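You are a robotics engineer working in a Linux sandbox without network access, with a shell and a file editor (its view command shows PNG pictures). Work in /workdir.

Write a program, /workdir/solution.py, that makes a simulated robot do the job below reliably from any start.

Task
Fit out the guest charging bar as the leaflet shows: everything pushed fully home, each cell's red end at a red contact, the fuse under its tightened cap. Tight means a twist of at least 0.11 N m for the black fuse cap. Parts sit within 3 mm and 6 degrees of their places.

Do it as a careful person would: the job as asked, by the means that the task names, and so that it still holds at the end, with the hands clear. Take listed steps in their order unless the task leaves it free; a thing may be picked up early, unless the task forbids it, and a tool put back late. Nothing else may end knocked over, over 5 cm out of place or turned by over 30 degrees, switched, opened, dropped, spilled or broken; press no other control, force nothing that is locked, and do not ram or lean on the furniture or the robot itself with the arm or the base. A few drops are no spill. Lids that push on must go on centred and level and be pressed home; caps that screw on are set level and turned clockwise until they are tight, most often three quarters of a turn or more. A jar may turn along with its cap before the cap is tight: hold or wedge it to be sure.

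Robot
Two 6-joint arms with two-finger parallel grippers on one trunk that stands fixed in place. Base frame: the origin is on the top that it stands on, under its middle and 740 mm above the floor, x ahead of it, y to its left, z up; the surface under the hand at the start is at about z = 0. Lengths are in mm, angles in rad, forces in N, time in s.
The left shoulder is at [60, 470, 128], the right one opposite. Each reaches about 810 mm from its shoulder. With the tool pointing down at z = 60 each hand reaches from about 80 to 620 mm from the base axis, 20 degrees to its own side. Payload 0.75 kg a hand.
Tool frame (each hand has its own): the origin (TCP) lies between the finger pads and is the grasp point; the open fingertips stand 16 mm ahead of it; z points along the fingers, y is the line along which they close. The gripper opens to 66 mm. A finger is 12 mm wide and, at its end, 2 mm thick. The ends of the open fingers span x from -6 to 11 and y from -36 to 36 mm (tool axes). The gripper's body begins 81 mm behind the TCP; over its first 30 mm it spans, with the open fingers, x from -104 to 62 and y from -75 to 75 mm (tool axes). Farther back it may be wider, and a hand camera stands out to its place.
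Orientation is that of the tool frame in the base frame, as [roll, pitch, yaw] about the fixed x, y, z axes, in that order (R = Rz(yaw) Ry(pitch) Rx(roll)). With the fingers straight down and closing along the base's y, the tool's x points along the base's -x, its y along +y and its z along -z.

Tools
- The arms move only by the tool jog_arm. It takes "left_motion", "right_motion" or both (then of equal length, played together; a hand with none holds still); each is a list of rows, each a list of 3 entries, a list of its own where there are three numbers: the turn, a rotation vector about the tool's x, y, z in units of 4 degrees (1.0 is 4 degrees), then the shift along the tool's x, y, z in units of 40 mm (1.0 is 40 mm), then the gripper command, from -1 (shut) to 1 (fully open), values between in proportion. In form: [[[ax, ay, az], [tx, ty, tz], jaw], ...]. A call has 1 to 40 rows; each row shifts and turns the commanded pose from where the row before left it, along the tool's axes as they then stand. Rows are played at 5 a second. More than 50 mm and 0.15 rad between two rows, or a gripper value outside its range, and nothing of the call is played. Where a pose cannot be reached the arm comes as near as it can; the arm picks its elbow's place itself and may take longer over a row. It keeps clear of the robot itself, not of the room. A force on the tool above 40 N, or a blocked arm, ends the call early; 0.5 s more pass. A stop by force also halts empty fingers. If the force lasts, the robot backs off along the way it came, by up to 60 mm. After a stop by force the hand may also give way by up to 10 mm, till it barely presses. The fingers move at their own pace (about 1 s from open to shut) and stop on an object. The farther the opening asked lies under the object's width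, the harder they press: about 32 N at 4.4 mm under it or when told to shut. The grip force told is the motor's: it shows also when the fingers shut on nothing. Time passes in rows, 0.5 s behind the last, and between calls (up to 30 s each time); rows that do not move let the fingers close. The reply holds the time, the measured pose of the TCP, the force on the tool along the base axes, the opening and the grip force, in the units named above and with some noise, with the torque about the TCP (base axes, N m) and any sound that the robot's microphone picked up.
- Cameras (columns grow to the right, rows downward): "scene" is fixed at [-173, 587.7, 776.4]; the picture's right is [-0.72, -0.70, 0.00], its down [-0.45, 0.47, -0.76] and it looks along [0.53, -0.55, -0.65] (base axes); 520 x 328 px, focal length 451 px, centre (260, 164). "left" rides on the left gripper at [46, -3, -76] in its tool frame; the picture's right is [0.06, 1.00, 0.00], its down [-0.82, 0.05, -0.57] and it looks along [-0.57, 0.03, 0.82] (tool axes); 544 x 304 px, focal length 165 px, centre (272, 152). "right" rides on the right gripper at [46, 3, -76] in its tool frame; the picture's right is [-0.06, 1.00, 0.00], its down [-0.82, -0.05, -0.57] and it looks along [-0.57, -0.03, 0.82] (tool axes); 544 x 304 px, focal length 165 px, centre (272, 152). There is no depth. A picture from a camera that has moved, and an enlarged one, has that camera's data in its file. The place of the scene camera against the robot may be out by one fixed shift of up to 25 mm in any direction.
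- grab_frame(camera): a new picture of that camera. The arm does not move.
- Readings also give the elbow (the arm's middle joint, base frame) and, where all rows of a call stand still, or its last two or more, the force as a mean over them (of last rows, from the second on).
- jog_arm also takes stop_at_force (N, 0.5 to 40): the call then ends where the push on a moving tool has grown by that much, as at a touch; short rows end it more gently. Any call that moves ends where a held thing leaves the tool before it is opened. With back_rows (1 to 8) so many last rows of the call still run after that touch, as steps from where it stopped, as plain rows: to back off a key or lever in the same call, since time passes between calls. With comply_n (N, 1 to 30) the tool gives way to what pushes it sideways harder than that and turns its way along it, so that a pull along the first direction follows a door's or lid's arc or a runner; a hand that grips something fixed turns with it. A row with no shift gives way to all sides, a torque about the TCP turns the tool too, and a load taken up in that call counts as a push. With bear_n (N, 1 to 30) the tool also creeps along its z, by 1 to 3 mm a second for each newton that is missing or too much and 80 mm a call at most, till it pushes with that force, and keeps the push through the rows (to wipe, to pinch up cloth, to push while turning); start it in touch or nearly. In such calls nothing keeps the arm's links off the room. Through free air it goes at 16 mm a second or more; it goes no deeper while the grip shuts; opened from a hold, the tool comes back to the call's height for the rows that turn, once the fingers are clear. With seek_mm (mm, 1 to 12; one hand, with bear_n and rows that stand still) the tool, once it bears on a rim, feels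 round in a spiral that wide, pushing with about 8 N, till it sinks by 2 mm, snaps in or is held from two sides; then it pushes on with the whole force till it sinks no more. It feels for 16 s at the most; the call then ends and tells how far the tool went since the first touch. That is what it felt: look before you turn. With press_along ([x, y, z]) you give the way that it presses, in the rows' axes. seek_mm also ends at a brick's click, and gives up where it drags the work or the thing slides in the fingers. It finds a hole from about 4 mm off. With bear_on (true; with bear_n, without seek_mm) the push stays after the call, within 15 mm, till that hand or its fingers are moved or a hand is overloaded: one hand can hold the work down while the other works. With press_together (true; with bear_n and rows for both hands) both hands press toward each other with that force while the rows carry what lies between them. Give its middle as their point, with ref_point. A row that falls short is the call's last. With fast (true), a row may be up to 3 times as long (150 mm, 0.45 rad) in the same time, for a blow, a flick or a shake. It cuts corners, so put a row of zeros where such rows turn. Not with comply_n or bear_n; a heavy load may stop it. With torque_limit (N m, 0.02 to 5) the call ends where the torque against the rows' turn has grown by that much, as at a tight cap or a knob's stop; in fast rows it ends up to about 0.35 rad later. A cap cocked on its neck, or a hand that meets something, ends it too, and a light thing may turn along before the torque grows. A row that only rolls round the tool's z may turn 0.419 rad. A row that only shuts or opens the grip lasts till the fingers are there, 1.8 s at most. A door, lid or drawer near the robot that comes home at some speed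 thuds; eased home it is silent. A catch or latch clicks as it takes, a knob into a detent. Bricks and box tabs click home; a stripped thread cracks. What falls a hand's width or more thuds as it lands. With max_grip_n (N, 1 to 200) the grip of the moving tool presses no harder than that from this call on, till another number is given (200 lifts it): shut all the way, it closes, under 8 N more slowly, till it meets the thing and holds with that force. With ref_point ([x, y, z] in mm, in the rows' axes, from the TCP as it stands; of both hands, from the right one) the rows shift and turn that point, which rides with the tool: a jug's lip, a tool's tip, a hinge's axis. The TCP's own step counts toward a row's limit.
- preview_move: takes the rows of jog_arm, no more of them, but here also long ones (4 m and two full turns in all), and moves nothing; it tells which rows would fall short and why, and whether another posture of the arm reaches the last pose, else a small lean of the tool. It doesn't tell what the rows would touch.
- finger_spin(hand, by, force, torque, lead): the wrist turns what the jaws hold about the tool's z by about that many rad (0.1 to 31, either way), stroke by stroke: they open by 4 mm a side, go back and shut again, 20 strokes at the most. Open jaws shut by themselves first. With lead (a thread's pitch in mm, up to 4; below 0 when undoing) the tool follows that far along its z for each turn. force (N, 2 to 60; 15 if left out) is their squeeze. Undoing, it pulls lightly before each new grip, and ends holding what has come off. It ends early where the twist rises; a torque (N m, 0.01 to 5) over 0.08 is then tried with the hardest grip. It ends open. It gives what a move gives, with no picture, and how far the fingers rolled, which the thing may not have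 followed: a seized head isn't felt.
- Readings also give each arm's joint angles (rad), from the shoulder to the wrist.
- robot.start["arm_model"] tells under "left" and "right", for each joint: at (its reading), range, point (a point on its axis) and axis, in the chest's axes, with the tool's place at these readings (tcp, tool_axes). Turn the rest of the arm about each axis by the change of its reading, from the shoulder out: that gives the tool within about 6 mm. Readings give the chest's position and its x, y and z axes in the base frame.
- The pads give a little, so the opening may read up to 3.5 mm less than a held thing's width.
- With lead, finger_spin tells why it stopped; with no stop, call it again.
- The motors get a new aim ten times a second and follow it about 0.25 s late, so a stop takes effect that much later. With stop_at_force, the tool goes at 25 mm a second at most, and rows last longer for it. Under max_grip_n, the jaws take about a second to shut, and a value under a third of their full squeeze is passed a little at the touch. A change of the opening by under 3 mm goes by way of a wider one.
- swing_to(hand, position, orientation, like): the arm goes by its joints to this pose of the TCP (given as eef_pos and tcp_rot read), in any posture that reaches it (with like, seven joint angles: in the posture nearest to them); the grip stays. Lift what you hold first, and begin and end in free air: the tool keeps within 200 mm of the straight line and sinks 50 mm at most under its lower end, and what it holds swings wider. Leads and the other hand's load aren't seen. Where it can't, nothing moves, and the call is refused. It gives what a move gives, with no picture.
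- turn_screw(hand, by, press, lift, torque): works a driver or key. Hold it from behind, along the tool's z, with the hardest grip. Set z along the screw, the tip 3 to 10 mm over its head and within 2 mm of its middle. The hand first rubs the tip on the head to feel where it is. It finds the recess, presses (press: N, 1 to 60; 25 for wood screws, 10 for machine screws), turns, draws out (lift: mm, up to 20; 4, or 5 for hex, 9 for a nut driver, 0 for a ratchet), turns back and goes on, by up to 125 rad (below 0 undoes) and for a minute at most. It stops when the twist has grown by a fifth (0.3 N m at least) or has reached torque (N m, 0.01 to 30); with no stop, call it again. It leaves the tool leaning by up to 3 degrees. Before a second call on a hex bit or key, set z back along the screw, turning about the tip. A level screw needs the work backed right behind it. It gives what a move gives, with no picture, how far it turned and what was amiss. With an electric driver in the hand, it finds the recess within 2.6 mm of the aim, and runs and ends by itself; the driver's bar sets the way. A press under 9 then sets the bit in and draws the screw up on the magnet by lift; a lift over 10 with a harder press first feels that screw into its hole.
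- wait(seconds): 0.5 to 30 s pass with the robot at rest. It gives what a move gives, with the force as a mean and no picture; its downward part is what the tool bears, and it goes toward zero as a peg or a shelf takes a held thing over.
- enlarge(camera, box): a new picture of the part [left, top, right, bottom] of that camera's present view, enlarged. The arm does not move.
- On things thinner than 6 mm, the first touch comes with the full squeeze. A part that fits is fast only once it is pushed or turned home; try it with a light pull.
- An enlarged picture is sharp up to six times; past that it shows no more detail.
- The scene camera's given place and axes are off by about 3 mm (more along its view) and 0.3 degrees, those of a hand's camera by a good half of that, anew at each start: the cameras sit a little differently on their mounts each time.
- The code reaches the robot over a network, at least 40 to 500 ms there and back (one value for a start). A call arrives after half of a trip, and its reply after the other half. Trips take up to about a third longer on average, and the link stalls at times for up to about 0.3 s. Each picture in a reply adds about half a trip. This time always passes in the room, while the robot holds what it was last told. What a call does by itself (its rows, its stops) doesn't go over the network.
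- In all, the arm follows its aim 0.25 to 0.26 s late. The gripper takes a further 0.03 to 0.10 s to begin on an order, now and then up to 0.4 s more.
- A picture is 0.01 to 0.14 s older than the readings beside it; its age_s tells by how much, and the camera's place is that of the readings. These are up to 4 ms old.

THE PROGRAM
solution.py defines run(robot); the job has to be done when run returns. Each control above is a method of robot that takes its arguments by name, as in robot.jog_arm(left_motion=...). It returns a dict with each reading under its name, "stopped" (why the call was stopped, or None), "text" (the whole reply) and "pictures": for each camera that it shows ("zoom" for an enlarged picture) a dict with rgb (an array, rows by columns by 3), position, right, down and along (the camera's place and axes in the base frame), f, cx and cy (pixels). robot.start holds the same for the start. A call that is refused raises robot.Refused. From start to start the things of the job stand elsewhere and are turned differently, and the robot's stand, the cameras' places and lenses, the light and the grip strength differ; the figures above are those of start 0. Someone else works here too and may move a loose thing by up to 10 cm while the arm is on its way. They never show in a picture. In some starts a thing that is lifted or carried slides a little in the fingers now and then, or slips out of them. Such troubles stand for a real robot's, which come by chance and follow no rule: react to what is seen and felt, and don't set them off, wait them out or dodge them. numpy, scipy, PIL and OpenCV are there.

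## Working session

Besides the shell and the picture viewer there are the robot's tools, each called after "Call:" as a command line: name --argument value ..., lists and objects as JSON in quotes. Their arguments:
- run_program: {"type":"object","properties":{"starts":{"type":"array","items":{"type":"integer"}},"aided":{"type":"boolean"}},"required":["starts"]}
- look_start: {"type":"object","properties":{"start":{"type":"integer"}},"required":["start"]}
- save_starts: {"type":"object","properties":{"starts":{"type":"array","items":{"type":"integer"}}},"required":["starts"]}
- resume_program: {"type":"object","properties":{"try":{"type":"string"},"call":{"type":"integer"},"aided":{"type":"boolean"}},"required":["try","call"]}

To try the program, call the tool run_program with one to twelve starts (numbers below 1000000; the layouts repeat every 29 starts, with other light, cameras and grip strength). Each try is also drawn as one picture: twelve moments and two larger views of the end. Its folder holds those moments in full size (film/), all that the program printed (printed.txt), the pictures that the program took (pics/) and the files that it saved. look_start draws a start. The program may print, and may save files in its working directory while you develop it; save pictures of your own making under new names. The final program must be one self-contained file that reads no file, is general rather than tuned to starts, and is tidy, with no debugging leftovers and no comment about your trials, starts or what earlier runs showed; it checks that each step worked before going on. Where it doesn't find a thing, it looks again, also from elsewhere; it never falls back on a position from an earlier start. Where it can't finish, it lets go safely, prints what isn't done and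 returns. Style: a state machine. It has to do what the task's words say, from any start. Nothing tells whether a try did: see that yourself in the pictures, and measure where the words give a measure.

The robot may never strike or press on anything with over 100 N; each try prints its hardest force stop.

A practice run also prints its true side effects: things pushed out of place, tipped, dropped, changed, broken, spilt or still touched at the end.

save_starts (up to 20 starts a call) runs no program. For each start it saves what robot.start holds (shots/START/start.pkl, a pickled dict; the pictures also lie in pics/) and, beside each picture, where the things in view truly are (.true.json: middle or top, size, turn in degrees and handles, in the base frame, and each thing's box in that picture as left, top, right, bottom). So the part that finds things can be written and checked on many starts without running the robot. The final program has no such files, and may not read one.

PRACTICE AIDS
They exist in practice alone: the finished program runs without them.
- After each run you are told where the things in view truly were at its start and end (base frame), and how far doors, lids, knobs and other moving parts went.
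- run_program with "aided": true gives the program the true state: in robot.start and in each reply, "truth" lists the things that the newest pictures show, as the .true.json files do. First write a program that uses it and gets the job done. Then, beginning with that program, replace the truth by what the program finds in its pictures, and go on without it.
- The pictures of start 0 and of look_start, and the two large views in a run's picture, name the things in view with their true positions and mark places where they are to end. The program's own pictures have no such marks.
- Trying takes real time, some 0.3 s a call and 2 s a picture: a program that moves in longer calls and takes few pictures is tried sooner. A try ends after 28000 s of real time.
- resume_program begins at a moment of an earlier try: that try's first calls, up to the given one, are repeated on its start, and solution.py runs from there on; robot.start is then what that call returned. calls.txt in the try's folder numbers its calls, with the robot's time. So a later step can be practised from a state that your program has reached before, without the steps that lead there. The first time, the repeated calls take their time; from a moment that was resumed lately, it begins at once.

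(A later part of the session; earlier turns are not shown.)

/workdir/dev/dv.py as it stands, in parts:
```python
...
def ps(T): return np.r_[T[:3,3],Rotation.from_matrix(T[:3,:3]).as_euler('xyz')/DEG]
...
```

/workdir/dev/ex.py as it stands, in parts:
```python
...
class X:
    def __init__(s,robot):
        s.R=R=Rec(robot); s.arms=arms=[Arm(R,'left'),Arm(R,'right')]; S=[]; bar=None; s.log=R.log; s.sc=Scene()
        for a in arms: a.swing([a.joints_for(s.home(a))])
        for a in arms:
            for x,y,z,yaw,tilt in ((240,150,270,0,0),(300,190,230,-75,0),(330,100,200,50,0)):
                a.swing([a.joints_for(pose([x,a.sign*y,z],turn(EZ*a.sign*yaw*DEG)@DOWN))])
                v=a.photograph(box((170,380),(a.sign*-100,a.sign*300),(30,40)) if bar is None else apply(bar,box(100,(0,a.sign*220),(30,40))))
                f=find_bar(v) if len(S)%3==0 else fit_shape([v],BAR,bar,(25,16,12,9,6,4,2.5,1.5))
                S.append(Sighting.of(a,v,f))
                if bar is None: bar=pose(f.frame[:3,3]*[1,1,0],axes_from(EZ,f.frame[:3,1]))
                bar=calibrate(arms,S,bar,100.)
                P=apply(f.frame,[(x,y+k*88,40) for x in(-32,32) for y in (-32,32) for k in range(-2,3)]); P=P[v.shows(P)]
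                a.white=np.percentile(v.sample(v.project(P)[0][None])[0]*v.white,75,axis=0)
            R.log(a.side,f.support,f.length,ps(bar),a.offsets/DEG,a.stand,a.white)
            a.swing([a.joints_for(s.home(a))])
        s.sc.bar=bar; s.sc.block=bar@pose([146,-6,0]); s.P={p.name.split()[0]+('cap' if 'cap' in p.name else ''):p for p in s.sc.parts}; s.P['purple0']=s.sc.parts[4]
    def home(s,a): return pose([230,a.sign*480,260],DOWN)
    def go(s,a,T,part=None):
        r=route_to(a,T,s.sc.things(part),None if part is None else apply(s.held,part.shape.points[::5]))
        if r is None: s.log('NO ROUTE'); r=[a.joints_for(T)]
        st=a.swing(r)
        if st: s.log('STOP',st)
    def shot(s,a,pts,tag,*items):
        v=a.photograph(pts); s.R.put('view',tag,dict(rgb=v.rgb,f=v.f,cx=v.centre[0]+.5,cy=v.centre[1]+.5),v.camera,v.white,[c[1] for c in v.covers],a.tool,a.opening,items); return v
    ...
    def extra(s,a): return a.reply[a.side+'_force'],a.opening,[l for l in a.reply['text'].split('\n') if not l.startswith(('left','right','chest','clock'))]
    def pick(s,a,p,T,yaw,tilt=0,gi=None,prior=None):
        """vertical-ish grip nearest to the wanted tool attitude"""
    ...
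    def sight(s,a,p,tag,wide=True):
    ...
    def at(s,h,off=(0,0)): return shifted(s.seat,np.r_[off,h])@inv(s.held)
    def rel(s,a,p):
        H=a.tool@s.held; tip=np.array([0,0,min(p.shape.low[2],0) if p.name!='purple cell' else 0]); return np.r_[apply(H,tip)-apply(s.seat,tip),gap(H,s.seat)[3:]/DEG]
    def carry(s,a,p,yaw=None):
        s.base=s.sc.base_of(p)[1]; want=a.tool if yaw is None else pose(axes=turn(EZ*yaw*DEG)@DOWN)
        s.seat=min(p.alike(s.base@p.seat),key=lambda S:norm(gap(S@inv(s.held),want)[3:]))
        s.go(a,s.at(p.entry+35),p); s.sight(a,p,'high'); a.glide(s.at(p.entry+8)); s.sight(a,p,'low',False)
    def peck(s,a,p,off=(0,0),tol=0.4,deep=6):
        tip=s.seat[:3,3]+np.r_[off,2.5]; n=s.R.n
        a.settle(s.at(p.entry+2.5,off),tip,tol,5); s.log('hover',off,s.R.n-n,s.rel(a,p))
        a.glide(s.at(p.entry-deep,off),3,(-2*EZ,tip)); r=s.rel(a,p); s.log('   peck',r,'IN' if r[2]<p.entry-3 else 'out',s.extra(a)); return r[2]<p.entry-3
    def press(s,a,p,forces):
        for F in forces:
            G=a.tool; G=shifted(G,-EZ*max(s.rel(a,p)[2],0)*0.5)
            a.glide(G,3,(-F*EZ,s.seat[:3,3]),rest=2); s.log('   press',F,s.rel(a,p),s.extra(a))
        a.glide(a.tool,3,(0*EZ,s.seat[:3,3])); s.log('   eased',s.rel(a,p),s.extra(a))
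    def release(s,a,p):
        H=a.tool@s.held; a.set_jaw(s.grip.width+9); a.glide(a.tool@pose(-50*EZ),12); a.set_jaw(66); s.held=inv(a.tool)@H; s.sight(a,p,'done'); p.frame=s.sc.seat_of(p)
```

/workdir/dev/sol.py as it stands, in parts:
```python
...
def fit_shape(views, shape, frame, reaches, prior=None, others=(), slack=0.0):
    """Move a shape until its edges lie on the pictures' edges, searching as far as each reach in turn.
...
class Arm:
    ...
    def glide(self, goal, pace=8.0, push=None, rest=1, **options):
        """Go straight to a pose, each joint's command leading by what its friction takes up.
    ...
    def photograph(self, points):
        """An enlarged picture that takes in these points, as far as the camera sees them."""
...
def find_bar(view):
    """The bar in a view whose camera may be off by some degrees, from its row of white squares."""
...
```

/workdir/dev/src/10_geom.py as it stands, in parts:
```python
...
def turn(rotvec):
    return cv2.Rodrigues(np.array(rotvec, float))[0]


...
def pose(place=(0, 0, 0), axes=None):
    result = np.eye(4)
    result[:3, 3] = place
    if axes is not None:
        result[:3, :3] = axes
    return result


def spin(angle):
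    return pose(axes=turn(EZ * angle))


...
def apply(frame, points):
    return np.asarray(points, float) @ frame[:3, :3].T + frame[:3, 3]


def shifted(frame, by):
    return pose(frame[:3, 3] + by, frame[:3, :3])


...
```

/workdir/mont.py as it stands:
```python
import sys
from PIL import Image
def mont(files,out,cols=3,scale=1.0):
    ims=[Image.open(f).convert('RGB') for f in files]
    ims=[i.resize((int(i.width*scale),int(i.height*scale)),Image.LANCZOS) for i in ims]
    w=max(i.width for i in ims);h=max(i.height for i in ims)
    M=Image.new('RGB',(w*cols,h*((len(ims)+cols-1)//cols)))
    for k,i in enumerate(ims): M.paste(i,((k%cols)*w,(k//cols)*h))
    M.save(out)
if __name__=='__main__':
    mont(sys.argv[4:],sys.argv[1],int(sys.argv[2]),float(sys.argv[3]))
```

```bash
cd /workdir/runs/010*; ls *.jpg pics/*.png | tr '\n' ' '; python3 ../../mont.py /tmp/m.jpg 3 0.8 pics/*10_zoom.png pics/*12_zoom.png pics/*14_zoom.png v102* v104* v132* v029* v113* v141*; ps aux --sort=-%cpu | head -5 | cut -c1-200
```

```text
pics/000_left.png pics/000_right.png pics/000_scene.png pics/005_zoom.png pics/008_zoom.png pics/010_zoom.png pics/014_zoom.png pics/017_zoom.png pics/019_zoom.png pics/024_zoom.png pics/026_zoom.png pics/035_zoom.png pics/037_zoom.png pics/107_zoom.png pics/119_zoom.png pics/124_zoom.png pics/126_zoom.png pics/128_zoom.png pics/136_zoom.png pics/139_zoom.png pics/156_zoom.png pics/158_zoom.png pics/160_zoom.png pics/168_zoom.png pics/170_zoom.png pics/188_zoom.png v018_pick.jpg v020_pick.jpg v027_high.jpg v029_low.jpg v086_again.jpg v096_in.jpg v100_done.jpg v102_pick.jpg v104_pick.jpg v111_high.jpg v113_low.jpg v128_done.jpg v130_pick.jpg v132_pick.jpg v139_high.jpg v141_low.jpg v157_done.jpg USER       PID %CPU %MEM    VSZ   RSS TTY      STAT START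   TIME COMMAND
root         1  0.3  0.3  64908 13036 ?        S<Ll 13:14   0:12 /process_api --firecracker-init --addr 0.0.0.0:2024 --max-ws-buffer-size 32768 --block-local-connections --log-vsock-port 5002 --contro
root      2079  0.1  0.0      0     0 ?        I    14:03   0:01 [kdamond.0]
root      1721  0.0  0.0      0     0 ?        I    13:47   0:00 [kworker/0:0-virtio_vsock]Traceback (most recent call last):
  File "/workdir/runs/010_start25/../../mont.py", line 11, in <module>
    mont(sys.argv[4:],sys.argv[1],int(sys.argv[2]),float(sys.argv[3]))
    ~~~~^^^^^^^^^^^^^^^^^^^^^^^^^^^^^^^^^^^^^^^^^^^^^^^^^^^^^^^^^^^^^^
  File "/workdir/runs/010_start25/../../mont.py", line 4, in mont
    ims=[Image.open(f).convert('RGB') for f in files]
         ~~~~~~~~~~^^^
    fp = builtins.open(filename, "rb")
FileNotFoundError: [Errno 2] No such file or directory: 'pics/*12_zoom.png'
```

View /tmp/m.jpg

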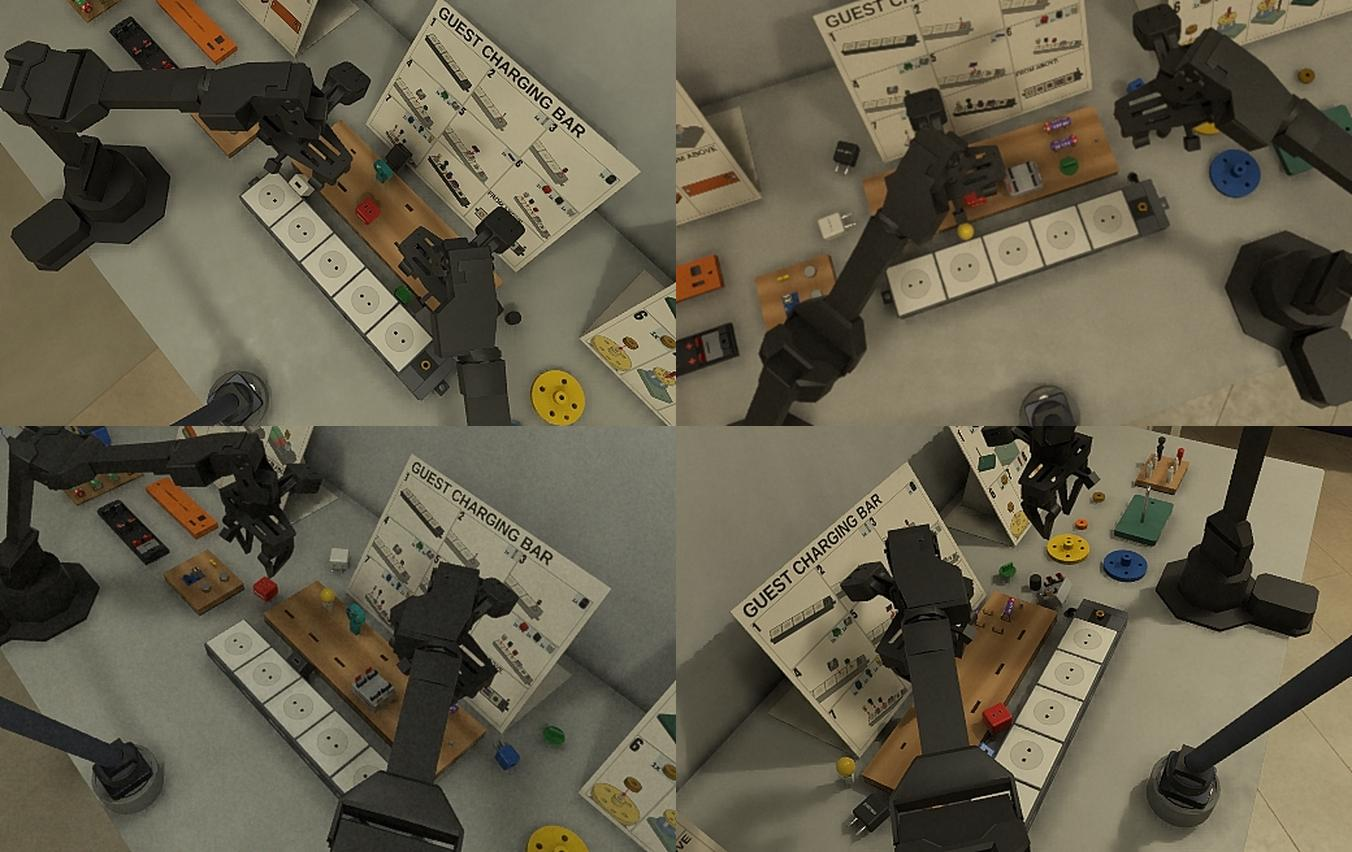

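```bash
cd /workdir/runs/010*; rm /tmp/m.jpg; python3 ../../mont.py /tmp/m.jpg 3 0.75 pics/014_zoom.png pics/017_zoom.png pics/019_zoom.png v102* v104* v132* v029* v113* v141*; sed -i 's/^def mont(files,out,cols=3,scale=1.0):/def mont(files,out,cols=3,scale=1.0):\n    import os\n    if os.path.exists(out): os.remove(out)/' ../../mont.py; head -12 calls.txt | cut -c1-150; wc -l calls.txt
```

```text
1 4.1 s jog_arm
2 8.1 s jog_arm
3 11.7 s jog_arm
4 12.0 s enlarge
5 15.6 s jog_arm
6 15.9 s enlarge
7 20.2 s jog_arm
8 20.5 s enlarge
9 25.0 s jog_arm
10 28.6 s jog_arm
11 28.9 s enlarge
12 32.6 s jog_arm
158 calls.txt
```

View /tmp/m.jpg

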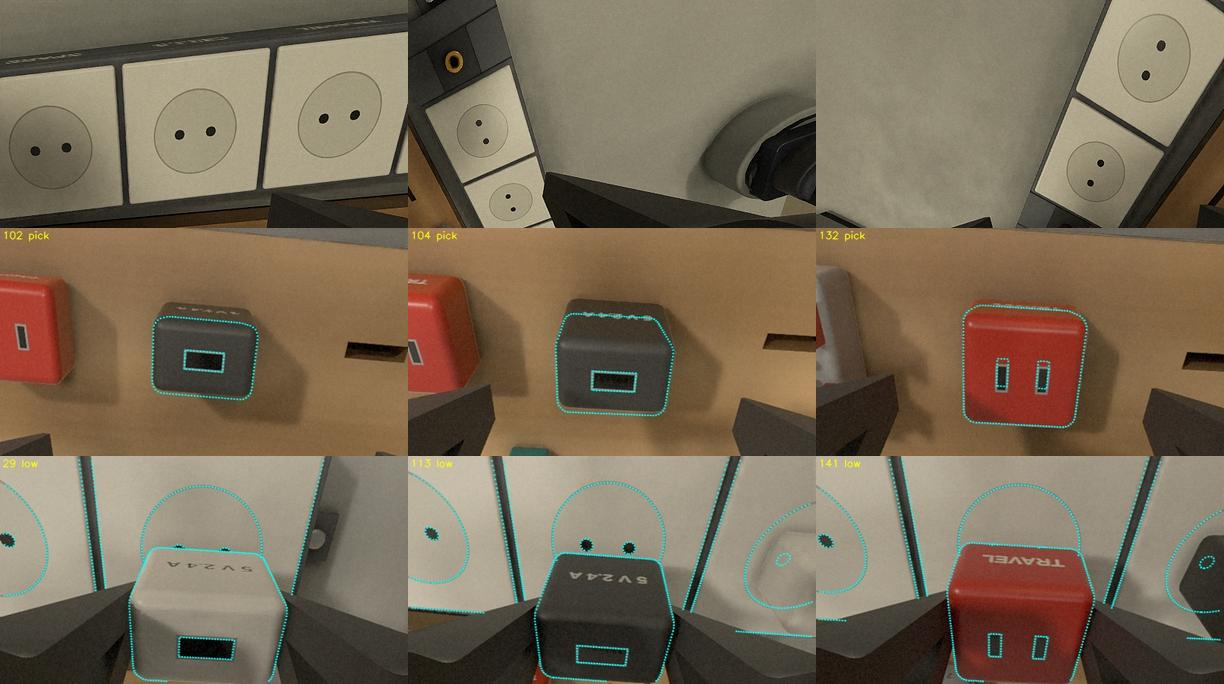

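```bash
cd /workdir
python3 - <<'E'
p='/workdir/dev/ex.py'; s=open(p).read()
a=s.index("                v=a.photograph(box((170"); b=s.index("                S.append(Sight")
s=s[:a]+'''                v=a.photograph(box((150,380),(-350,380),(30,40)) if bar is None else apply(bar,box(160,(-290,260),(30,40))))
                fs=[find_bar(v)]+([] if bar is None else [fit_shape([v],BAR,bar,(25,16,12,9,6,4,2.5,1.5))])
                R.log([None if f is None else (round(f.support,2),int(f.length),ps(f.frame)) for f in fs])
                f=max((f for f in fs if f),key=lambda f:(f.support-.4)*f.length)
'''+s[b:]
s+='''
def job():
    for k in range(20):
        try: os.close(os.open(f'/tmp/job{k}',os.O_CREAT|os.O_EXCL)); return k
        except FileExistsError: pass
up=lambda a,b,c,yaw: pose([a,b,c])@spin(yaw*DEG)
def fit_in(x,a,p,forces=(8,16,24),deep=6):
    for k in range(4):
        if x.peck(a,p,deep=deep): break
        a.glide(x.at(p.entry+8)); x.sight(a,p,'again',False)
    x.press(a,p,forces); x.release(a,p)
'''
open(p,'w').write(s)
E
cat > solution.py <<'E'
import sys; sys.path.insert(0,'/workdir/dev')
from ex import *
def run(robot):
    j=job(); x=X(robot); L,R=x.arms; P=x.P; x.log('JOB',j,os.getcwd())
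    W=x.sc.bar@pose([-280,-18.4,0]); U=lambda *a: W@up(*a)
    if j==0:
        p=P['fuse']; x.pick(R,p,U(415,-193,4,0),0,prior=0.01); x.carry(R,p)
        for k in range(3):
            if x.peck(R,p): break
            R.glide(x.at(p.entry+8)); x.sight(R,p,'again',False)
        R.glide(x.at(6),3); x.log(x.rel(R,p),x.extra(R)); x.release(R,p)
        x.go(R,pose(x.seat[:3,3]+[-10,0,60],turn(EY*-35*DEG)@DOWN)); x.shot(R,x.seat[:3,3]+box(40,40,(10,40)),'holder')
        p=P['fusecap']; x.pick(R,p,U(314,-286,0,0),0); p.entry=17; x.carry(R,p); x.peck(R,p,deep=4)
        for k in range(4):
            R.glide(shifted(R.tool,-2.5*EZ),3,(-2*EZ,x.seat[:3,3])); x.log(x.rel(R,p),x.extra(R))
        x.sight(R,p,'on',False)
    if j==1:
        p=P['green']; x.pick(R,p,U(498,-314,19,131),-49); x.carry(R,p,-90); fit_in(x,R,p)
        p=P['silver']; x.pick(R,p,U(389,-38,24,89),90); x.carry(R,p,90); fit_in(x,R,p)
        p=P['purple0']; T=U(466,-135,35,89)@pose(axes=ALONG_X); x.pick(R,p,T,90,prior=.1); x.carry(R,p,90); fit_in(x,R,p,(4,8,14,20),4)
    if j==2:
        p=P['black']; x.pick(L,p,U(394,127,24,89),0,prior=(.01,.01,.3)); x.carry(L,p); fit_in(x,L,p,(22,))
        p=P['teal']; x.pick(L,p,U(461,86,27.5,89),0,10,prior=(.01,.01,.3)); x.carry(L,p)
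        for off in ((0,0),(1,0),(-1,0),(0,1),(0,-1)): x.peck(L,p,off,deep=4); L.glide(x.at(p.entry+8))
        x.sight(L,p,'again'); fit_in(x,L,p,(4,8,14,20),4)
    if j==3:
        p=P['white']; x.pick(L,p,U(396,202,24,89),0); x.carry(L,p,180); fit_in(x,L,p,(22,22))
        p=P['yellow']; x.pick(L,p,U(359,280,12,-130),-40,20,prior=(.01,.01,.3)); x.carry(L,p,0); fit_in(x,L,p,(4,8,14,20),4)
    if j==4:
        p=P['red']; x.pick(L,p,U(392,52,24,89),0,prior=(.01,.01,.3)); x.carry(L,p,180); fit_in(x,L,p,(22,22)); x.go(L,x.home(L))
        p=P['blue']; x.pick(R,p,U(409,-253,16,167),77); x.carry(R,p,0)
        for off in ((0,0),(1,0),(-1,0),(0,1),(0,-1)): x.peck(R,p,off,deep=4); R.glide(x.at(p.entry+8))
        x.sight(R,p,'again'); fit_in(x,R,p)
E
rm -f /tmp/job*; (sleep 120; top -b -n 1 | head -14 | cut -c1-120; free -m) > /tmp/top.txt 2>&1 &
```

```text
(no output)
```

Call:
run_program --starts '[25,54,83,112,141]'

```text
start 25: the program ran to its end; ended at 208 s after 128 calls; force stops 0; side effects: none; picture: runs/011_start25/film.png
truly, at the start (base frame, mm): ceramic fuse middle [415.0, -193.0, 20.0], turned 89.0 degrees; white usb charger middle [396.0, 202.0, 35.0], turned 89.0 degrees; black usb charger middle [394.0, 127.0, 35.0], turned 89.0 degrees; red travel adaptor middle [392.0, 52.0, 29.0], turned 89.0 degrees; silver battery charger middle [389.0, -38.0, 34.0], turned 89.0 degrees; green blanking plug middle [498.0, -314.0, 19.0], turned 131.0 degrees; yellow night light middle [359.0, 280.0, 30.0], turned -130.0 degrees; teal mini fan middle [461.0, 86.0, 55.0], turned 89.0 degrees; blue flat-pin charger middle [409.0, -253.0, 23.0], turned 167.0 degrees; purple cell middle [428.0, -134.0, 35.0], turned -91.0 degrees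; purple cell middle [466.0, -135.0, 35.0], turned 89.0 degrees; black fuse cap middle [314.0, -286.0, 13.0], turned -35.0 degrees; plug block middle [421.0, 12.0, 18.0], turned -91.0 degrees; charging bar leaflet middle [623.0, -11.0, 133.0], turned -92.0 degrees; thumb screw middle [318.0, 363.0, 19.0], turned 90.0 degrees; thumb screw middle [362.0, 363.0, 19.0], turned 90.0 degrees
truly, at the end (base frame, mm): ceramic fuse middle [415.0, -193.0, 20.0], turned 89.0 degrees; white usb charger middle [396.0, 202.0, 35.0], turned 89.0 degrees; black usb charger middle [280.0, 106.0, 51.0], turned 90.0 degrees; red travel adaptor middle [392.0, 52.0, 29.0], turned 89.0 degrees; silver battery charger middle [389.0, -38.0, 34.0], turned 89.0 degrees; green blanking plug middle [498.0, -314.0, 19.0], turned 131.0 degrees; yellow night light middle [359.0, 280.0, 30.0], turned -130.0 degrees; teal mini fan middle [369.0, 94.0, 30.0], turned -73.0 degrees; blue flat-pin charger middle [409.0, -253.0, 23.0], turned 167.0 degrees; purple cell middle [428.0, -134.0, 35.0], turned -91.0 degrees; purple cell middle [466.0, -135.0, 35.0], turned 89.0 degrees; black fuse cap middle [314.0, -286.0, 13.0], turned -35.0 degrees; plug block middle [421.0, 12.0, 18.0], turned -91.0 degrees; blue disc middle [290.0, -420.0, 16.0], turned -70.0 degrees; winder foot middle [300.0, -590.0, 58.0], turned -90.0 degrees; thumb screw middle [318.0, 363.0, 19.0], turned 90.0 degrees

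start 54: the program ran to its end; ended at 134 s after 87 calls; force stops 0; side effects: none; picture: runs/011_start54/film.png
truly, at the start (base frame, mm): ceramic fuse middle [415.0, -194.0, 20.0], turned 89.0 degrees; white usb charger middle [396.0, 202.0, 35.0], turned 89.0 degrees; black usb charger middle [394.0, 127.0, 35.0], turned 89.0 degrees; red travel adaptor middle [392.0, 52.0, 29.0], turned 89.0 degrees; silver battery charger middle [389.0, -38.0, 34.0], turned 89.0 degrees; green blanking plug middle [498.0, -314.0, 19.0], turned 131.0 degrees; yellow night light middle [359.0, 280.0, 30.0], turned -130.0 degrees; teal mini fan middle [461.0, 85.0, 55.0], turned 89.0 degrees; blue flat-pin charger middle [409.0, -254.0, 23.0], turned 167.0 degrees; purple cell middle [428.0, -134.0, 35.0], turned -91.0 degrees; purple cell middle [466.0, -135.0, 35.0], turned 89.0 degrees; black fuse cap middle [314.0, -286.0, 13.0], turned -35.0 degrees; plug block middle [421.0, 11.0, 18.0], turned -91.0 degrees; thumb screw middle [318.0, 363.0, 19.0], turned 90.0 degrees; thumb screw middle [362.0, 363.0, 19.0], turned 90.0 degrees; small parts block middle [330.0, 395.0, 10.0], turned -90.0 degrees
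truly, at the end (base frame, mm): ceramic fuse middle [415.0, -194.0, 20.0], turned 89.0 degrees; white usb charger middle [280.0, 194.0, 51.0], turned -90.0 degrees; black usb charger middle [394.0, 127.0, 35.0], turned 89.0 degrees; red travel adaptor middle [392.0, 52.0, 29.0], turned 89.0 degrees; silver battery charger middle [389.0, -38.0, 34.0], turned 89.0 degrees; green blanking plug middle [498.0, -314.0, 19.0], turned 131.0 degrees; yellow night light middle [154.0, 221.0, 11.0], turned -121.0 degrees; teal mini fan middle [461.0, 85.0, 55.0], turned 89.0 degrees; blue flat-pin charger middle [409.0, -254.0, 23.0], turned 167.0 degrees; purple cell middle [428.0, -134.0, 35.0], turned -91.0 degrees; purple cell middle [466.0, -135.0, 35.0], turned 89.0 degrees; black fuse cap middle [314.0, -286.0, 13.0], turned -35.0 degrees; thumb screw middle [318.0, 363.0, 19.0], turned 90.0 degrees; thumb screw middle [362.0, 363.0, 19.0], turned 90.0 degrees; circuit board middle [316.0, 409.0, 24.0], turned -90.0 degrees; small parts block middle [330.0, 395.0, 10.0], turned -90.0 degrees

start 83: the program ran to its end; ended at 158 s after 101 calls; force stops 0; side effects: none; picture: runs/011_start83/film.png
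truly, at the start (base frame, mm): ceramic fuse middle [415.0, -193.0, 20.0], turned 89.0 degrees; white usb charger middle [396.0, 202.0, 35.0], turned 89.0 degrees; black usb charger middle [394.0, 127.0, 35.0], turned 89.0 degrees; red travel adaptor middle [392.0, 52.0, 29.0], turned 89.0 degrees; silver battery charger middle [389.0, -38.0, 34.0], turned 89.0 degrees; green blanking plug middle [498.0, -314.0, 19.0], turned 131.0 degrees; yellow night light middle [359.0, 280.0, 30.0], turned -130.0 degrees; teal mini fan middle [461.0, 86.0, 55.0], turned 89.0 degrees; blue flat-pin charger middle [409.0, -253.0, 23.0], turned 167.0 degrees; purple cell middle [428.0, -134.0, 35.0], turned -91.0 degrees; purple cell middle [466.0, -135.0, 35.0], turned 89.0 degrees; black fuse cap middle [314.0, -286.0, 13.0], turned -35.0 degrees; plug block middle [421.0, 12.0, 18.0], turned -91.0 degrees; thumb screw middle [318.0, 363.0, 19.0], turned 90.0 degrees; thumb screw middle [362.0, 363.0, 19.0], turned 90.0 degrees; yellow disc middle [420.0, -420.0, 13.0], turned -70.0 degrees
truly, at the end (base frame, mm): ceramic fuse middle [415.0, -193.0, 20.0], turned 89.0 degrees; white usb charger middle [396.0, 202.0, 35.0], turned 89.0 degrees; black usb charger middle [394.0, 127.0, 35.0], turned 89.0 degrees; red travel adaptor middle [280.0, 18.0, 45.0], turned -90.0 degrees; silver battery charger middle [389.0, -38.0, 34.0], turned 89.0 degrees; green blanking plug middle [498.0, -314.0, 19.0], turned 131.0 degrees; yellow night light middle [359.0, 280.0, 30.0], turned -130.0 degrees; teal mini fan middle [461.0, 86.0, 55.0], turned 89.0 degrees; blue flat-pin charger middle [280.0, 17.0, 76.0], turned 90.0 degrees; purple cell middle [428.0, -134.0, 35.0], turned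 -91.0 degrees; purple cell middle [466.0, -135.0, 35.0], turned 89.0 degrees; black fuse cap middle [314.0, -286.0, 13.0], turned -35.0 degrees; plug block middle [421.0, 12.0, 18.0], turned -91.0 degrees; circuit board middle [316.0, 409.0, 24.0], turned -90.0 degrees; thumb screw middle [318.0, 363.0, 19.0], turned 90.0 degrees; yellow fuse middle [366.0, 409.0, 23.0], turned -90.0 degrees

start 112: the program ran to its end; ended at 202 s after 108 calls; force stops 0; side effects: none; picture: runs/011_start112/film.png
truly, at the start (base frame, mm): ceramic fuse middle [415.0, -194.0, 20.0], turned 89.0 degrees; white usb charger middle [396.0, 202.0, 35.0], turned 89.0 degrees; black usb charger middle [394.0, 127.0, 35.0], turned 89.0 degrees; red travel adaptor middle [392.0, 52.0, 29.0], turned 89.0 degrees; silver battery charger middle [389.0, -38.0, 34.0], turned 89.0 degrees; yellow night light middle [359.0, 280.0, 30.0], turned -130.0 degrees; teal mini fan middle [461.0, 85.0, 55.0], turned 89.0 degrees; blue flat-pin charger middle [409.0, -254.0, 23.0], turned 167.0 degrees; purple cell middle [428.0, -134.0, 35.0], turned -91.0 degrees; purple cell middle [466.0, -135.0, 35.0], turned 89.0 degrees; black fuse cap middle [314.0, -286.0, 13.0], turned -35.0 degrees; plug block middle [421.0, 11.0, 18.0], turned -91.0 degrees; thumb screw middle [318.0, 363.0, 19.0], turned 90.0 degrees; thumb screw middle [362.0, 363.0, 19.0], turned 90.0 degrees; small parts block middle [330.0, 395.0, 10.0], turned -90.0 degrees; circuit board middle [316.0, 409.0, 24.0], turned -90.0 degrees
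truly, at the end (base frame, mm): ceramic fuse middle [415.0, -194.0, 20.0], turned 89.0 degrees; white usb charger middle [396.0, 202.0, 35.0], turned 89.0 degrees; black usb charger middle [394.0, 127.0, 35.0], turned 89.0 degrees; red travel adaptor middle [392.0, 52.0, 29.0], turned 89.0 degrees; silver battery charger middle [280.0, -70.0, 50.0], turned 90.0 degrees; yellow night light middle [359.0, 280.0, 30.0], turned -130.0 degrees; teal mini fan middle [461.0, 85.0, 55.0], turned 89.0 degrees; blue flat-pin charger middle [409.0, -254.0, 23.0], turned 167.0 degrees; purple cell middle [428.0, -134.0, 35.0], turned -91.0 degrees; purple cell middle [292.0, -70.0, 77.0], turned 91.0 degrees; plug block middle [421.0, 11.0, 18.0], turned -91.0 degrees; circuit board middle [316.0, 409.0, 24.0], turned -90.0 degrees; thumb screw middle [318.0, 363.0, 19.0], turned 90.0 degrees; yellow fuse middle [366.0, 409.0, 23.0], turned -90.0 degrees; small parts block middle [330.0, 395.0, 10.0], turned -90.0 degrees; thumb screw middle [362.0, 363.0, 19.0], turned 90.0 degrees

start 141: the program ran to its end; ended at 100 s after 65 calls; force stops 2, the hardest at 42 N; side effects: gb cap is still touched; picture: runs/011_start141/film.png
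truly, at the start (base frame, mm): ceramic fuse middle [415.0, -193.0, 20.0], turned 89.0 degrees; white usb charger middle [396.0, 202.0, 35.0], turned 89.0 degrees; black usb charger middle [394.0, 127.0, 35.0], turned 89.0 degrees; red travel adaptor middle [392.0, 52.0, 29.0], turned 89.0 degrees; silver battery charger middle [389.0, -38.0, 34.0], turned 89.0 degrees; green blanking plug middle [498.0, -314.0, 19.0], turned 131.0 degrees; yellow night light middle [359.0, 280.0, 30.0], turned -130.0 degrees; teal mini fan middle [461.0, 86.0, 55.0], turned 89.0 degrees; blue flat-pin charger middle [409.0, -253.0, 23.0], turned 167.0 degrees; purple cell middle [428.0, -134.0, 35.0], turned -91.0 degrees; purple cell middle [466.0, -135.0, 35.0], turned 89.0 degrees; black fuse cap middle [314.0, -286.0, 13.0], turned -35.0 degrees; plug block middle [421.0, 12.0, 18.0], turned -91.0 degrees; thumb screw middle [318.0, 363.0, 19.0], turned 90.0 degrees; thumb screw middle [362.0, 363.0, 19.0], turned 90.0 degrees; charging bar leaflet middle [623.0, -11.0, 133.0], turned -92.0 degrees
truly, at the end (base frame, mm): ceramic fuse middle [280.0, -221.0, 45.0], turned 89.0 degrees; white usb charger middle [396.0, 202.0, 35.0], turned 89.0 degrees; black usb charger middle [394.0, 127.0, 35.0], turned 89.0 degrees; red travel adaptor middle [392.0, 52.0, 29.0], turned 89.0 degrees; silver battery charger middle [389.0, -38.0, 34.0], turned 89.0 degrees; green blanking plug middle [498.0, -314.0, 19.0], turned 131.0 degrees; yellow night light middle [359.0, 280.0, 30.0], turned -130.0 degrees; teal mini fan middle [461.0, 86.0, 55.0], turned 89.0 degrees; blue flat-pin charger middle [409.0, -253.0, 23.0], turned 167.0 degrees; purple cell middle [428.0, -134.0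, 35.0], turned -91.0 degrees; purple cell middle [466.0, -135.0, 35.0], turned 89.0 degrees; black fuse cap middle [278.0, -225.0, 61.0], turned -35.0 degrees; blue disc middle [290.0, -420.0, 16.0], turned -70.0 degrees; yellow disc middle [420.0, -420.0, 13.0], turned -70.0 degrees; circuit board middle [316.0, 409.0, 24.0], turned -90.0 degrees; plug block middle [421.0, 12.0, 18.0], turned -91.0 degrees
```

```bash
cd /workdir; cat /tmp/top.txt; grep -H -E "JOB|left|right" runs/011*/log.txt | cut -c1-200
```

```text
top - 14:14:20 up  1:00,  0 users,  load average: 0.21, 0.08, 0.02
Tasks: 101 total, 1 running, 100 sleep, 0 d-sleep, 0 stopped, 0 zombie
%Cpu(s): 14.6 us,  2.4 sy,  0.0 ni, 82.9 id,  0.0 wa,  0.0 hi,  0.0 si,  0.0 st 
MiB Mem :   3984.7 total,   3374.8 free,    573.7 used,    255.5 buff/cache     
MiB Swap:      0.0 total,      0.0 free,      0.0 used.   3411.0 avail Mem 

  PID USER      PR  NI    VIRT    RES    SHR S  %CPU  %MEM     TIME+ COMMAND
 2223 agent     20   0  412188 104068  50596 S  29.7   2.6   0:01.21 python3.13
    1 root      10 -10   71192  17524  10128 S   0.0   0.4   0:12.57 process_a+
    2 root      20   0       0      0      0 S   0.0   0.0   0:00.00 kthreadd
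    3 root      20   0       0      0      0 S   0.0   0.0   0:00.00 pool_work+
    4 root       0 -20       0      0      0 I   0.0   0.0   0:00.00 kworker/R+
    5 root       0 -20       0      0      0 I   0.0   0.0   0:00.00 kworker/R+
    6 root       0 -20       0      0      0 I   0.0   0.0   0:00.00 kworker/R+
               total        used        free      shared  buff/cache   available
Mem:            3984         573        3374          13         255        3411
Swap:              0           0           0
runs/011_start112/log.txt:[8 20s] left 0.861004333634038 1202.7968296225022 [280.57  16.25   0.     0.     0.     0.07] [ 0.01  0.13  0.02 -0.31 -0.59 -2.94] [ 0.    0.   -0.12] [143.21 138.15 113.32]
runs/011_start112/log.txt:[15 38s] right 0.9533741046238974 1177.3619706030897 [288.72  20.61   0.     0.     0.     1.02] [-0.01  0.15 -0.02  0.69 -3.4   0.91] [-0.12 -0.28 -0.08] [167.66 157.66 128.
runs/011_start112/log.txt:[16 44s] JOB 1 /workdir/runs/011_start112
runs/011_start141/log.txt:[8 18s] left 0.8660672871932513 1207.3258959714985 [277.27  17.28   0.     0.     0.    -0.95] [-0.01  0.12  0.57 -0.32 -1.14 -2.18] [ 0.    0.   -0.36] [171.2  158.59 135.48
runs/011_start141/log.txt:[15 34s] right 0.8701734517968869 1177.817608882002 [288.8   21.78   0.     0.     0.     0.7 ] [-0.13 -0.02  0.01  0.95 -3.67  0.78] [-0.14 -0.01 -0.  ] [163.56 148.78 125.5
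runs/011_start141/log.txt:[16 38s] JOB 0 /workdir/runs/011_start141
runs/011_start25/log.txt:[8 20s] left 0.8747216833064068 1214.2568225225655 [275.9   17.51   0.     0.     0.    -0.75] [-0.03  0.12  0.37 -0.34 -0.64 -2.  ] [ 0.    0.   -0.28] [180.53 167.99 144.6 ]
runs/011_start25/log.txt:[15 38s] right 0.943158567775448 1111.2826120838572 [285.74  21.26   0.     0.     0.     0.46] [ 0.54  0.22  0.21  0.7  -3.73  2.05] [-0.21 -0.02 -0.3 ] [172.58 163.97 138.51
runs/011_start25/log.txt:[16 42s] JOB 2 /workdir/runs/011_start25
runs/011_start54/log.txt:[8 18s] left 0.90126939053515 1207.264124485839 [278.94  17.95   0.     0.     0.    -0.76] [-0.01  0.02  0.15 -0.31 -0.59 -2.23] [ 0.   -0.   -0.12] [184.14 172.2  148.43]
runs/011_start54/log.txt:[15 34s] right 0.9443211292571531 1179.7819799495173 [287.49  21.92   0.     0.     0.     0.26] [ 0.36 -0.02 -0.05  0.72 -3.2   2.11] [-0.16 -0.24 -0.13] [183.91 167.41 140.2
runs/011_start54/log.txt:[16 38s] JOB 3 /workdir/runs/011_start54
runs/011_start83/log.txt:[8 18s] left 0.8283054575466229 1214.325700170233 [281.74  14.48   0.     0.     0.     1.05] [ 0.02  0.29  0.02 -0.28 -0.6  -4.25] [-0.    0.   -0.08] [216.09 206.12 179.15]
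runs/011_start83/log.txt:[15 34s] right 0.923534790525469 1165.2365856977788 [284.13  16.68   0.     0.     0.     1.14] [ 0.13 -0.16  0.53  0.77 -3.51  0.9 ] [-0.06 -0.31 -0.47] [175.66 165.79 141.89
runs/011_start83/log.txt:[16 38s] JOB 4 /workdir/runs/011_start83
```

```bash
cd /workdir; sq(){ sed -E 's/  +/ /g; s/\[ /[/g' | cut -c1-190; }; head -8 runs/011_start141/log.txt | sq; tail -n +10 runs/011_start141/log.txt | sq; echo; tail -n +10 runs/011_start112/log.txt | grep -v miss | sq
```

```text
[4 11s] [(np.float64(0.82), 2998, array([271.6 , 21.24, 2.84, 0.74, -0.1 , -3.04]))]
[6 14s] [(np.float64(0.75), 2821, array([271.37, 16.48, 0.89, -0.13, 0.05, -3.08])), (np.float64(0.75), 2821, array([271.37, 16.49, 0.9 , -0.12, 0.06, -3.08]))]
[8 18s] [None, (np.float64(0.87), 1207, array([277.33, 17.08, 0.62, -0.21, 0.24, -0.76]))]
[8 18s] left 0.8660672871932513 1207.3258959714985 [277.27 17.28 0. 0. 0. -0.95] [-0.01 0.12 0.57 -0.32 -1.14 -2.18] [0. 0. -0.36] [171.2 158.59 135.48]
[11 26s] [(np.float64(0.82), 2981, array([277.91, -8.32, -11.32, -3.66, 1.11, 1.51])), (np.float64(0.82), 2981, array([277.92, -8.32, -11.34, -3.65, 1.11, 1.51]))]
[13 29s] [(np.float64(0.68), 2841, array([286.98, 22.97, 0.63, -0.01, 0.33, -0.01])), (np.float64(0.68), 2841, array([286.99, 22.97, 0.64, -0. , 0.33, -0.01]))]
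[15 34s] [(np.float64(0.87), 1177, array([288.83, 19.51, 0.38, -0.19, -0.69, -179.25])), (np.float64(0.87), 1179, array([288.85, 19.53, 0.43, 0.21, 0.67, 0.75]))]
[15 34s] right 0.8701734517968869 1177.817608882002 [288.8 21.78 0. 0. 0. 0.7 ] [-0.13 -0.02 0.01 0.95 -3.67 0.78] [-0.14 -0.01 -0. ] [163.56 148.78 125.54]
[18 41s] see fuse [425.77 -190.3 4.47 0.01 -0.02 0.7 ] 0.39
[20 43s] see fuse [426.19 -190.84 5.44 0.01 -0.17 0.71] 0.34
[22 47s] miss [-0.77 -0.5 0.99]
[24 49s] miss [1.03 1.31 2.97]
[25 51s] grip 6.3 ([4.6, 3.1, 0.3], 4.9, []) 29.7
[26 53s] lift [0.38 0.74 0.81] ([-0.8, -0.5, -6.6], 4.9, [])
[28 54s] high fuse held d [-1.19 -0.94 -0.71 1. 1.19 -0.02] 0.26 base d [1.05 -1.85 -0.37] 0.84 376 rel [3.92 0.24 61.67 -1.15 1.02 -0.01]
[30 56s] low fuse held d [-1.07 0.13 0.21 -0.63 -0.78 0.01] 0.45 base d [0.39 -0.11 -0.29] 0.78 261 rel [1.81 2.47 38.61 0.95 -1.1 -0.01]
[34 61s] hover (0, 0) 4 [-0.19 0.25 29.1 -0.14 -0.11 0.21]
[35 63s] peck [1. -0.24 20.71 0.01 0.11 -0.22] IN ([0.6, 0.9, 4.5], 4.9, [])
[36 65s] [1.31 0.55 10.4 0.13 -0.4 0.03] ([0.3, 1.2, 19.0], 4.9, [])
[40 70s] done fuse held d [1.15 0.16 -0.57 -0.06 -2.16 -0.43] 0.53 base d [0.14 0.17 -0.72] 0.78 202 rel [0.05 0.63 11.41 0.31 -2.63 -0.01]
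[44 75s] see fuse cap [328.46 -283.21 -3.11 -0.35 -4.65 -0.85] 0.65
[46 77s] see fuse cap [329.55 -284.35 -3.72 -0.75 -5. 2.38] 0.44
[48 81s] miss [-3.46 3.05 -14.26]
[49 82s] miss [-3.63 2.82 -12.65]
[50 83s] grip 24 ([0.3, 0.0, 0.2], 22.5, ['stops so far: 2, the hardest at 42 N']) 30.1
[51 85s] lift [2.32 0.8 3.05] ([0.1, -1.0, -7.8], 22.5, ['stops so far: 2, the hardest at 42 N'])
[53 87s] high fuse cap held d [0.72 -2.29 -1.18 -1.91 3.09 0.01] 0.49 base d [0.72 -1.89 0.53] 0.89 466 rel [2.59 0.05 62.4 2.49 1.89 0.03]
[55 89s] low fuse cap held d [-0.09 -0. -0.07 -0.05 -0.73 -0.28] 0.47 base d [0.27 -0.56 -0.06] 0.84 250 rel [1.72 2.52 26.63 0.17 -0.99 -0. ]
[59 94s] hover (0, 0) 4 [0.11 0.14 19.43 0.07 -0.09 -0.33]
[60 96s] peck [-0.28 -2.04 13.33 0.04 -0.03 0.17] IN ([1.1, 0.9, 5.1], 22.5, ['stops so far: 2, the hardest at 42 N'])
[61 97s] [-0.55 -2.6 10.46 0.14 -0.04 0.28] ([0.7, 2.1, 5.5], 22.5, ['stops so far: 2, the hardest at 42 N'])
[62 98s] [-0.98 -2.96 7.64 0.03 -0.03 0.27] ([0.3, 1.6, 5.3], 22.5, ['stops so far: 2, the hardest at 42 N'])
[63 99s] [-0.8 -2.79 7.16 0.15 -0.15 0.27] ([2.1, 3.6, 17.0], 22.5, ['stops so far: 2, the hardest at 42 N'])
[64 100s] [-0.64 -2.54 6.98 0.21 -0.25 0.26] ([2.0, 3.3, 18.7], 22.5, ['stops so far: 2, the hardest at 42 N'])
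[65 100s] on fuse cap held d [0. -0.08 -0.08 0.12 0.04 -0.02] 0.52 base d [-0.12 -0.09 0.16] 0.87 155 rel [-0.82 -2.26 6.61 0.18 -0.22 -0. ]

[18 47s] see green blanking plug [509.98 -313.24 18.03 -0.89 -1.46 131.72] 0.87
[20 50s] see green blanking plug [509.71 -313.78 18.06 -0.65 -1.26 132.19] 0.82
[25 60s] grip 5 ([6.1, 2.9, -1.1], 3.8, []) 31.5
[26 62s] lift [1.88 0.71 3.1 ] ([-0.2, -0.5, -8.3], 3.8, [])
[28 65s] high green blanking plug held d [-1.12 -1.6 -0.59 -1.63 2.99 0.18] 0.64 base d [-1.03 -2.98 -0.22] 0.91 275 rel [3.73 3.66 53.64 2.88 -1.91 0.19]
[30 68s] low green blanking plug held d [0.03 -0.03 0.19 -0.01 1.16 -0.02] 0.65 base d [-0.04 0.09 0.26] 0.88 245 rel [3.39 2.67 32.25 1.82 -1.25 0.2 ]
[35 76s] hover (0, 0) 5 [0.04 -0.4 21.64 -0. 0.01 0.03]
[36 78s] peck [0.87 -0.34 13.31 -0.17 -0.05 -0.03] IN ([2.1, 1.7, 6.3], 3.8, [])
[37 80s] press 8 [0.96 -0.74 6.05 -0. -0.16 -0.1 ] ([1.8, 2.7, 13.0], 3.8, [])
[38 82s] press 16 [0.99 -1.1 1.65 0.35 -0.49 -0.07] ([1.0, 0.8, 17.8], 3.8, [])
[39 84s] press 24 [0.74 -2.41 -1.14 0.36 -0.55 -0.19] ([3.3, 4.2, 28.7], 3.8, ['heard: snap'])
[40 85s] eased [0.53 -2.11 -1.44 0.36 -0.54 -0.19] ([1.0, -0.4, -0.1], 3.8, [])
[44 92s] done green blanking plug held d [0.52 0.23 -0.03 0.27 0.2 -0.34] 0.78 base d [-0.24 0.25 0.63] 0.78 347 rel [-0. -0.51 -1.8 1.49 -0.19 0.13]
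[46 99s] see silver battery charger [401.82 -34.01 23.7 0.22 0.1 89.58] 0.80
[48 102s] see silver battery charger [401.6 -34.74 23.27 0.36 0.1 89.56] 0.76
[53 111s] grip 50 ([8.1, 10.7, 0.0], 49.0, []) 30.8
[54 114s] lift [0.36 0.53 3.25] ([-2.1, -2.6, -7.0], 49.0, [])
[56 116s] high silver battery charger held d [0.32 0.07 0.13 0.01 -0.04 0.16] 0.67 base d [1.51 -0.03 -0.65] 0.95 80 rel [-0.48 -3.34 49.69 -0.04 -0.2 -0.07]
[58 118s] low silver battery charger held d [-0.02 -0.01 -0.04 0.01 -0.05 0.01] 0.67 base d [0.4 -0.08 -0.02] 0.94 90 rel [-1.32 0.47 30.83 0.91 -0.75 0.23]
[63 127s] hover (0, 0) 5 [-1.02 -0.45 20.44 -0.15 0.2 -0.12]
[64 128s] peck [-0.01 0.29 16. 0.2 0.1 -0.24] out ([-1.4, 0.3, 8.1], 49.0, [])
[66 130s] again silver battery charger held d [0.02 -0.01 0. -0.02 0.02 -0.01] 0.66 base d [0.06 0.31 0.09] 0.94 128 rel [1.5 0.31 25.19 -0.22 0.1 0.16]
[70 137s] hover (0, 0) 4 [-0.06 -0.22 21.39 0.06 0.09 0.02]
[71 139s] peck [-0.52 -0.35 14.41 0.18 0.03 0.12] IN ([0.5, 0.9, 5.1], 49.0, [])
[72 141s] press 8 [-0.28 -0.66 5.2 0.06 -0.03 0.05] ([-3.3, -6.8, 5.6], 49.0, [])
[73 143s] press 16 [-0.28 -1.08 -0.4 0.06 -0.03 -0.07] ([4.1, 8.0, 19.3], 49.0, ['heard: snap'])
[74 144s] press 24 [-0.23 -1.09 -0.38 0.18 -0.09 -0.07] ([5.2, 10.3, 19.2], 49.0, [])
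[75 146s] eased [-0.5 -0.82 -0.67 0.29 0.03 -0.08] ([5.8, 7.3, -1.2], 49.0, [])
[79 153s] done silver battery charger held d [-0.61 0.52 -0.29 -0.04 0.2 -0.02] 0.70 base d [-0.31 -0.01 -0.05] 0.82 214 rel [0.12 -0.41 -0.3 -0.03 0. -0.03]
[81 156s] see purple cell [478.51 -130.47 34.16 -11.94 86.6 77.55] 0.53
[83 159s] see purple cell [478.13 -131. 33.98 -4.55 88.28 84.78] 0.44
[88 168s] grip 14.1 ([-2.0, -3.4, -0.1], 12.9, []) 31.0
[89 171s] lift [0.75 0.7 3.96] ([1.7, 1.4, -6.0], 12.9, [])
[91 173s] high purple cell held d [-0.97 -0.29 2.06 -0.35 -0.32 0.28] 0.31 base d [1.93 -0.25 -0.81] 0.70 208 rel [3.17 1.6 38.96 -0.16 -0. -0.43]
[93 176s] low purple cell held d [-1.75 -0.09 2.63 -0.33 -1.81 0.36] 0.33 base d [0.09 -0.21 0.27] 0.64 182 rel [1.89 2.93 20.48 2.06 0.03 -0.49]
[98 184s] hover (0, 0) 5 [1.12 -0.79 12.95 -0.16 -0.26 0.14]
[99 186s] peck [-0.16 -0.03 5.47 0.11 0.05 -0.25] IN ([1.1, 1.3, 5.2], 12.9, [])
[100 188s] press 4 [-0.25 -0.03 2.98 0.12 -0.06 -0.25] ([3.1, 3.6, 8.4], 12.9, [])
[101 190s] press 8 [-0.87 0.82 -0.29 0.29 0.01 -0.26] ([2.4, 5.4, 9.9], 12.9, [])
[102 191s] press 14 [-0.64 1.38 -1.34 0.52 -0.1 -0.14] ([4.7, 8.3, 10.6], 12.9, [])
[103 193s] press 20 [-0.5 2.17 -2.68 0.81 -0.2 -0.14] ([6.2, 12.6, 16.5], 12.9, [])
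[104 194s] eased [-0.7 2.5 -3.05 0.93 -0.2 -0.14] ([-1.3, -2.2, -5.0], 12.9, [])
[108 201s] done purple cell held d [0.34 0.06 -1.59 -0.75 8.18 -1.57] 0.37 base d [0.02 0.2 -0.37] 0.67 444 rel [0.43 2.01 -0.73 -7.31 -0.2 1.5 ]
```

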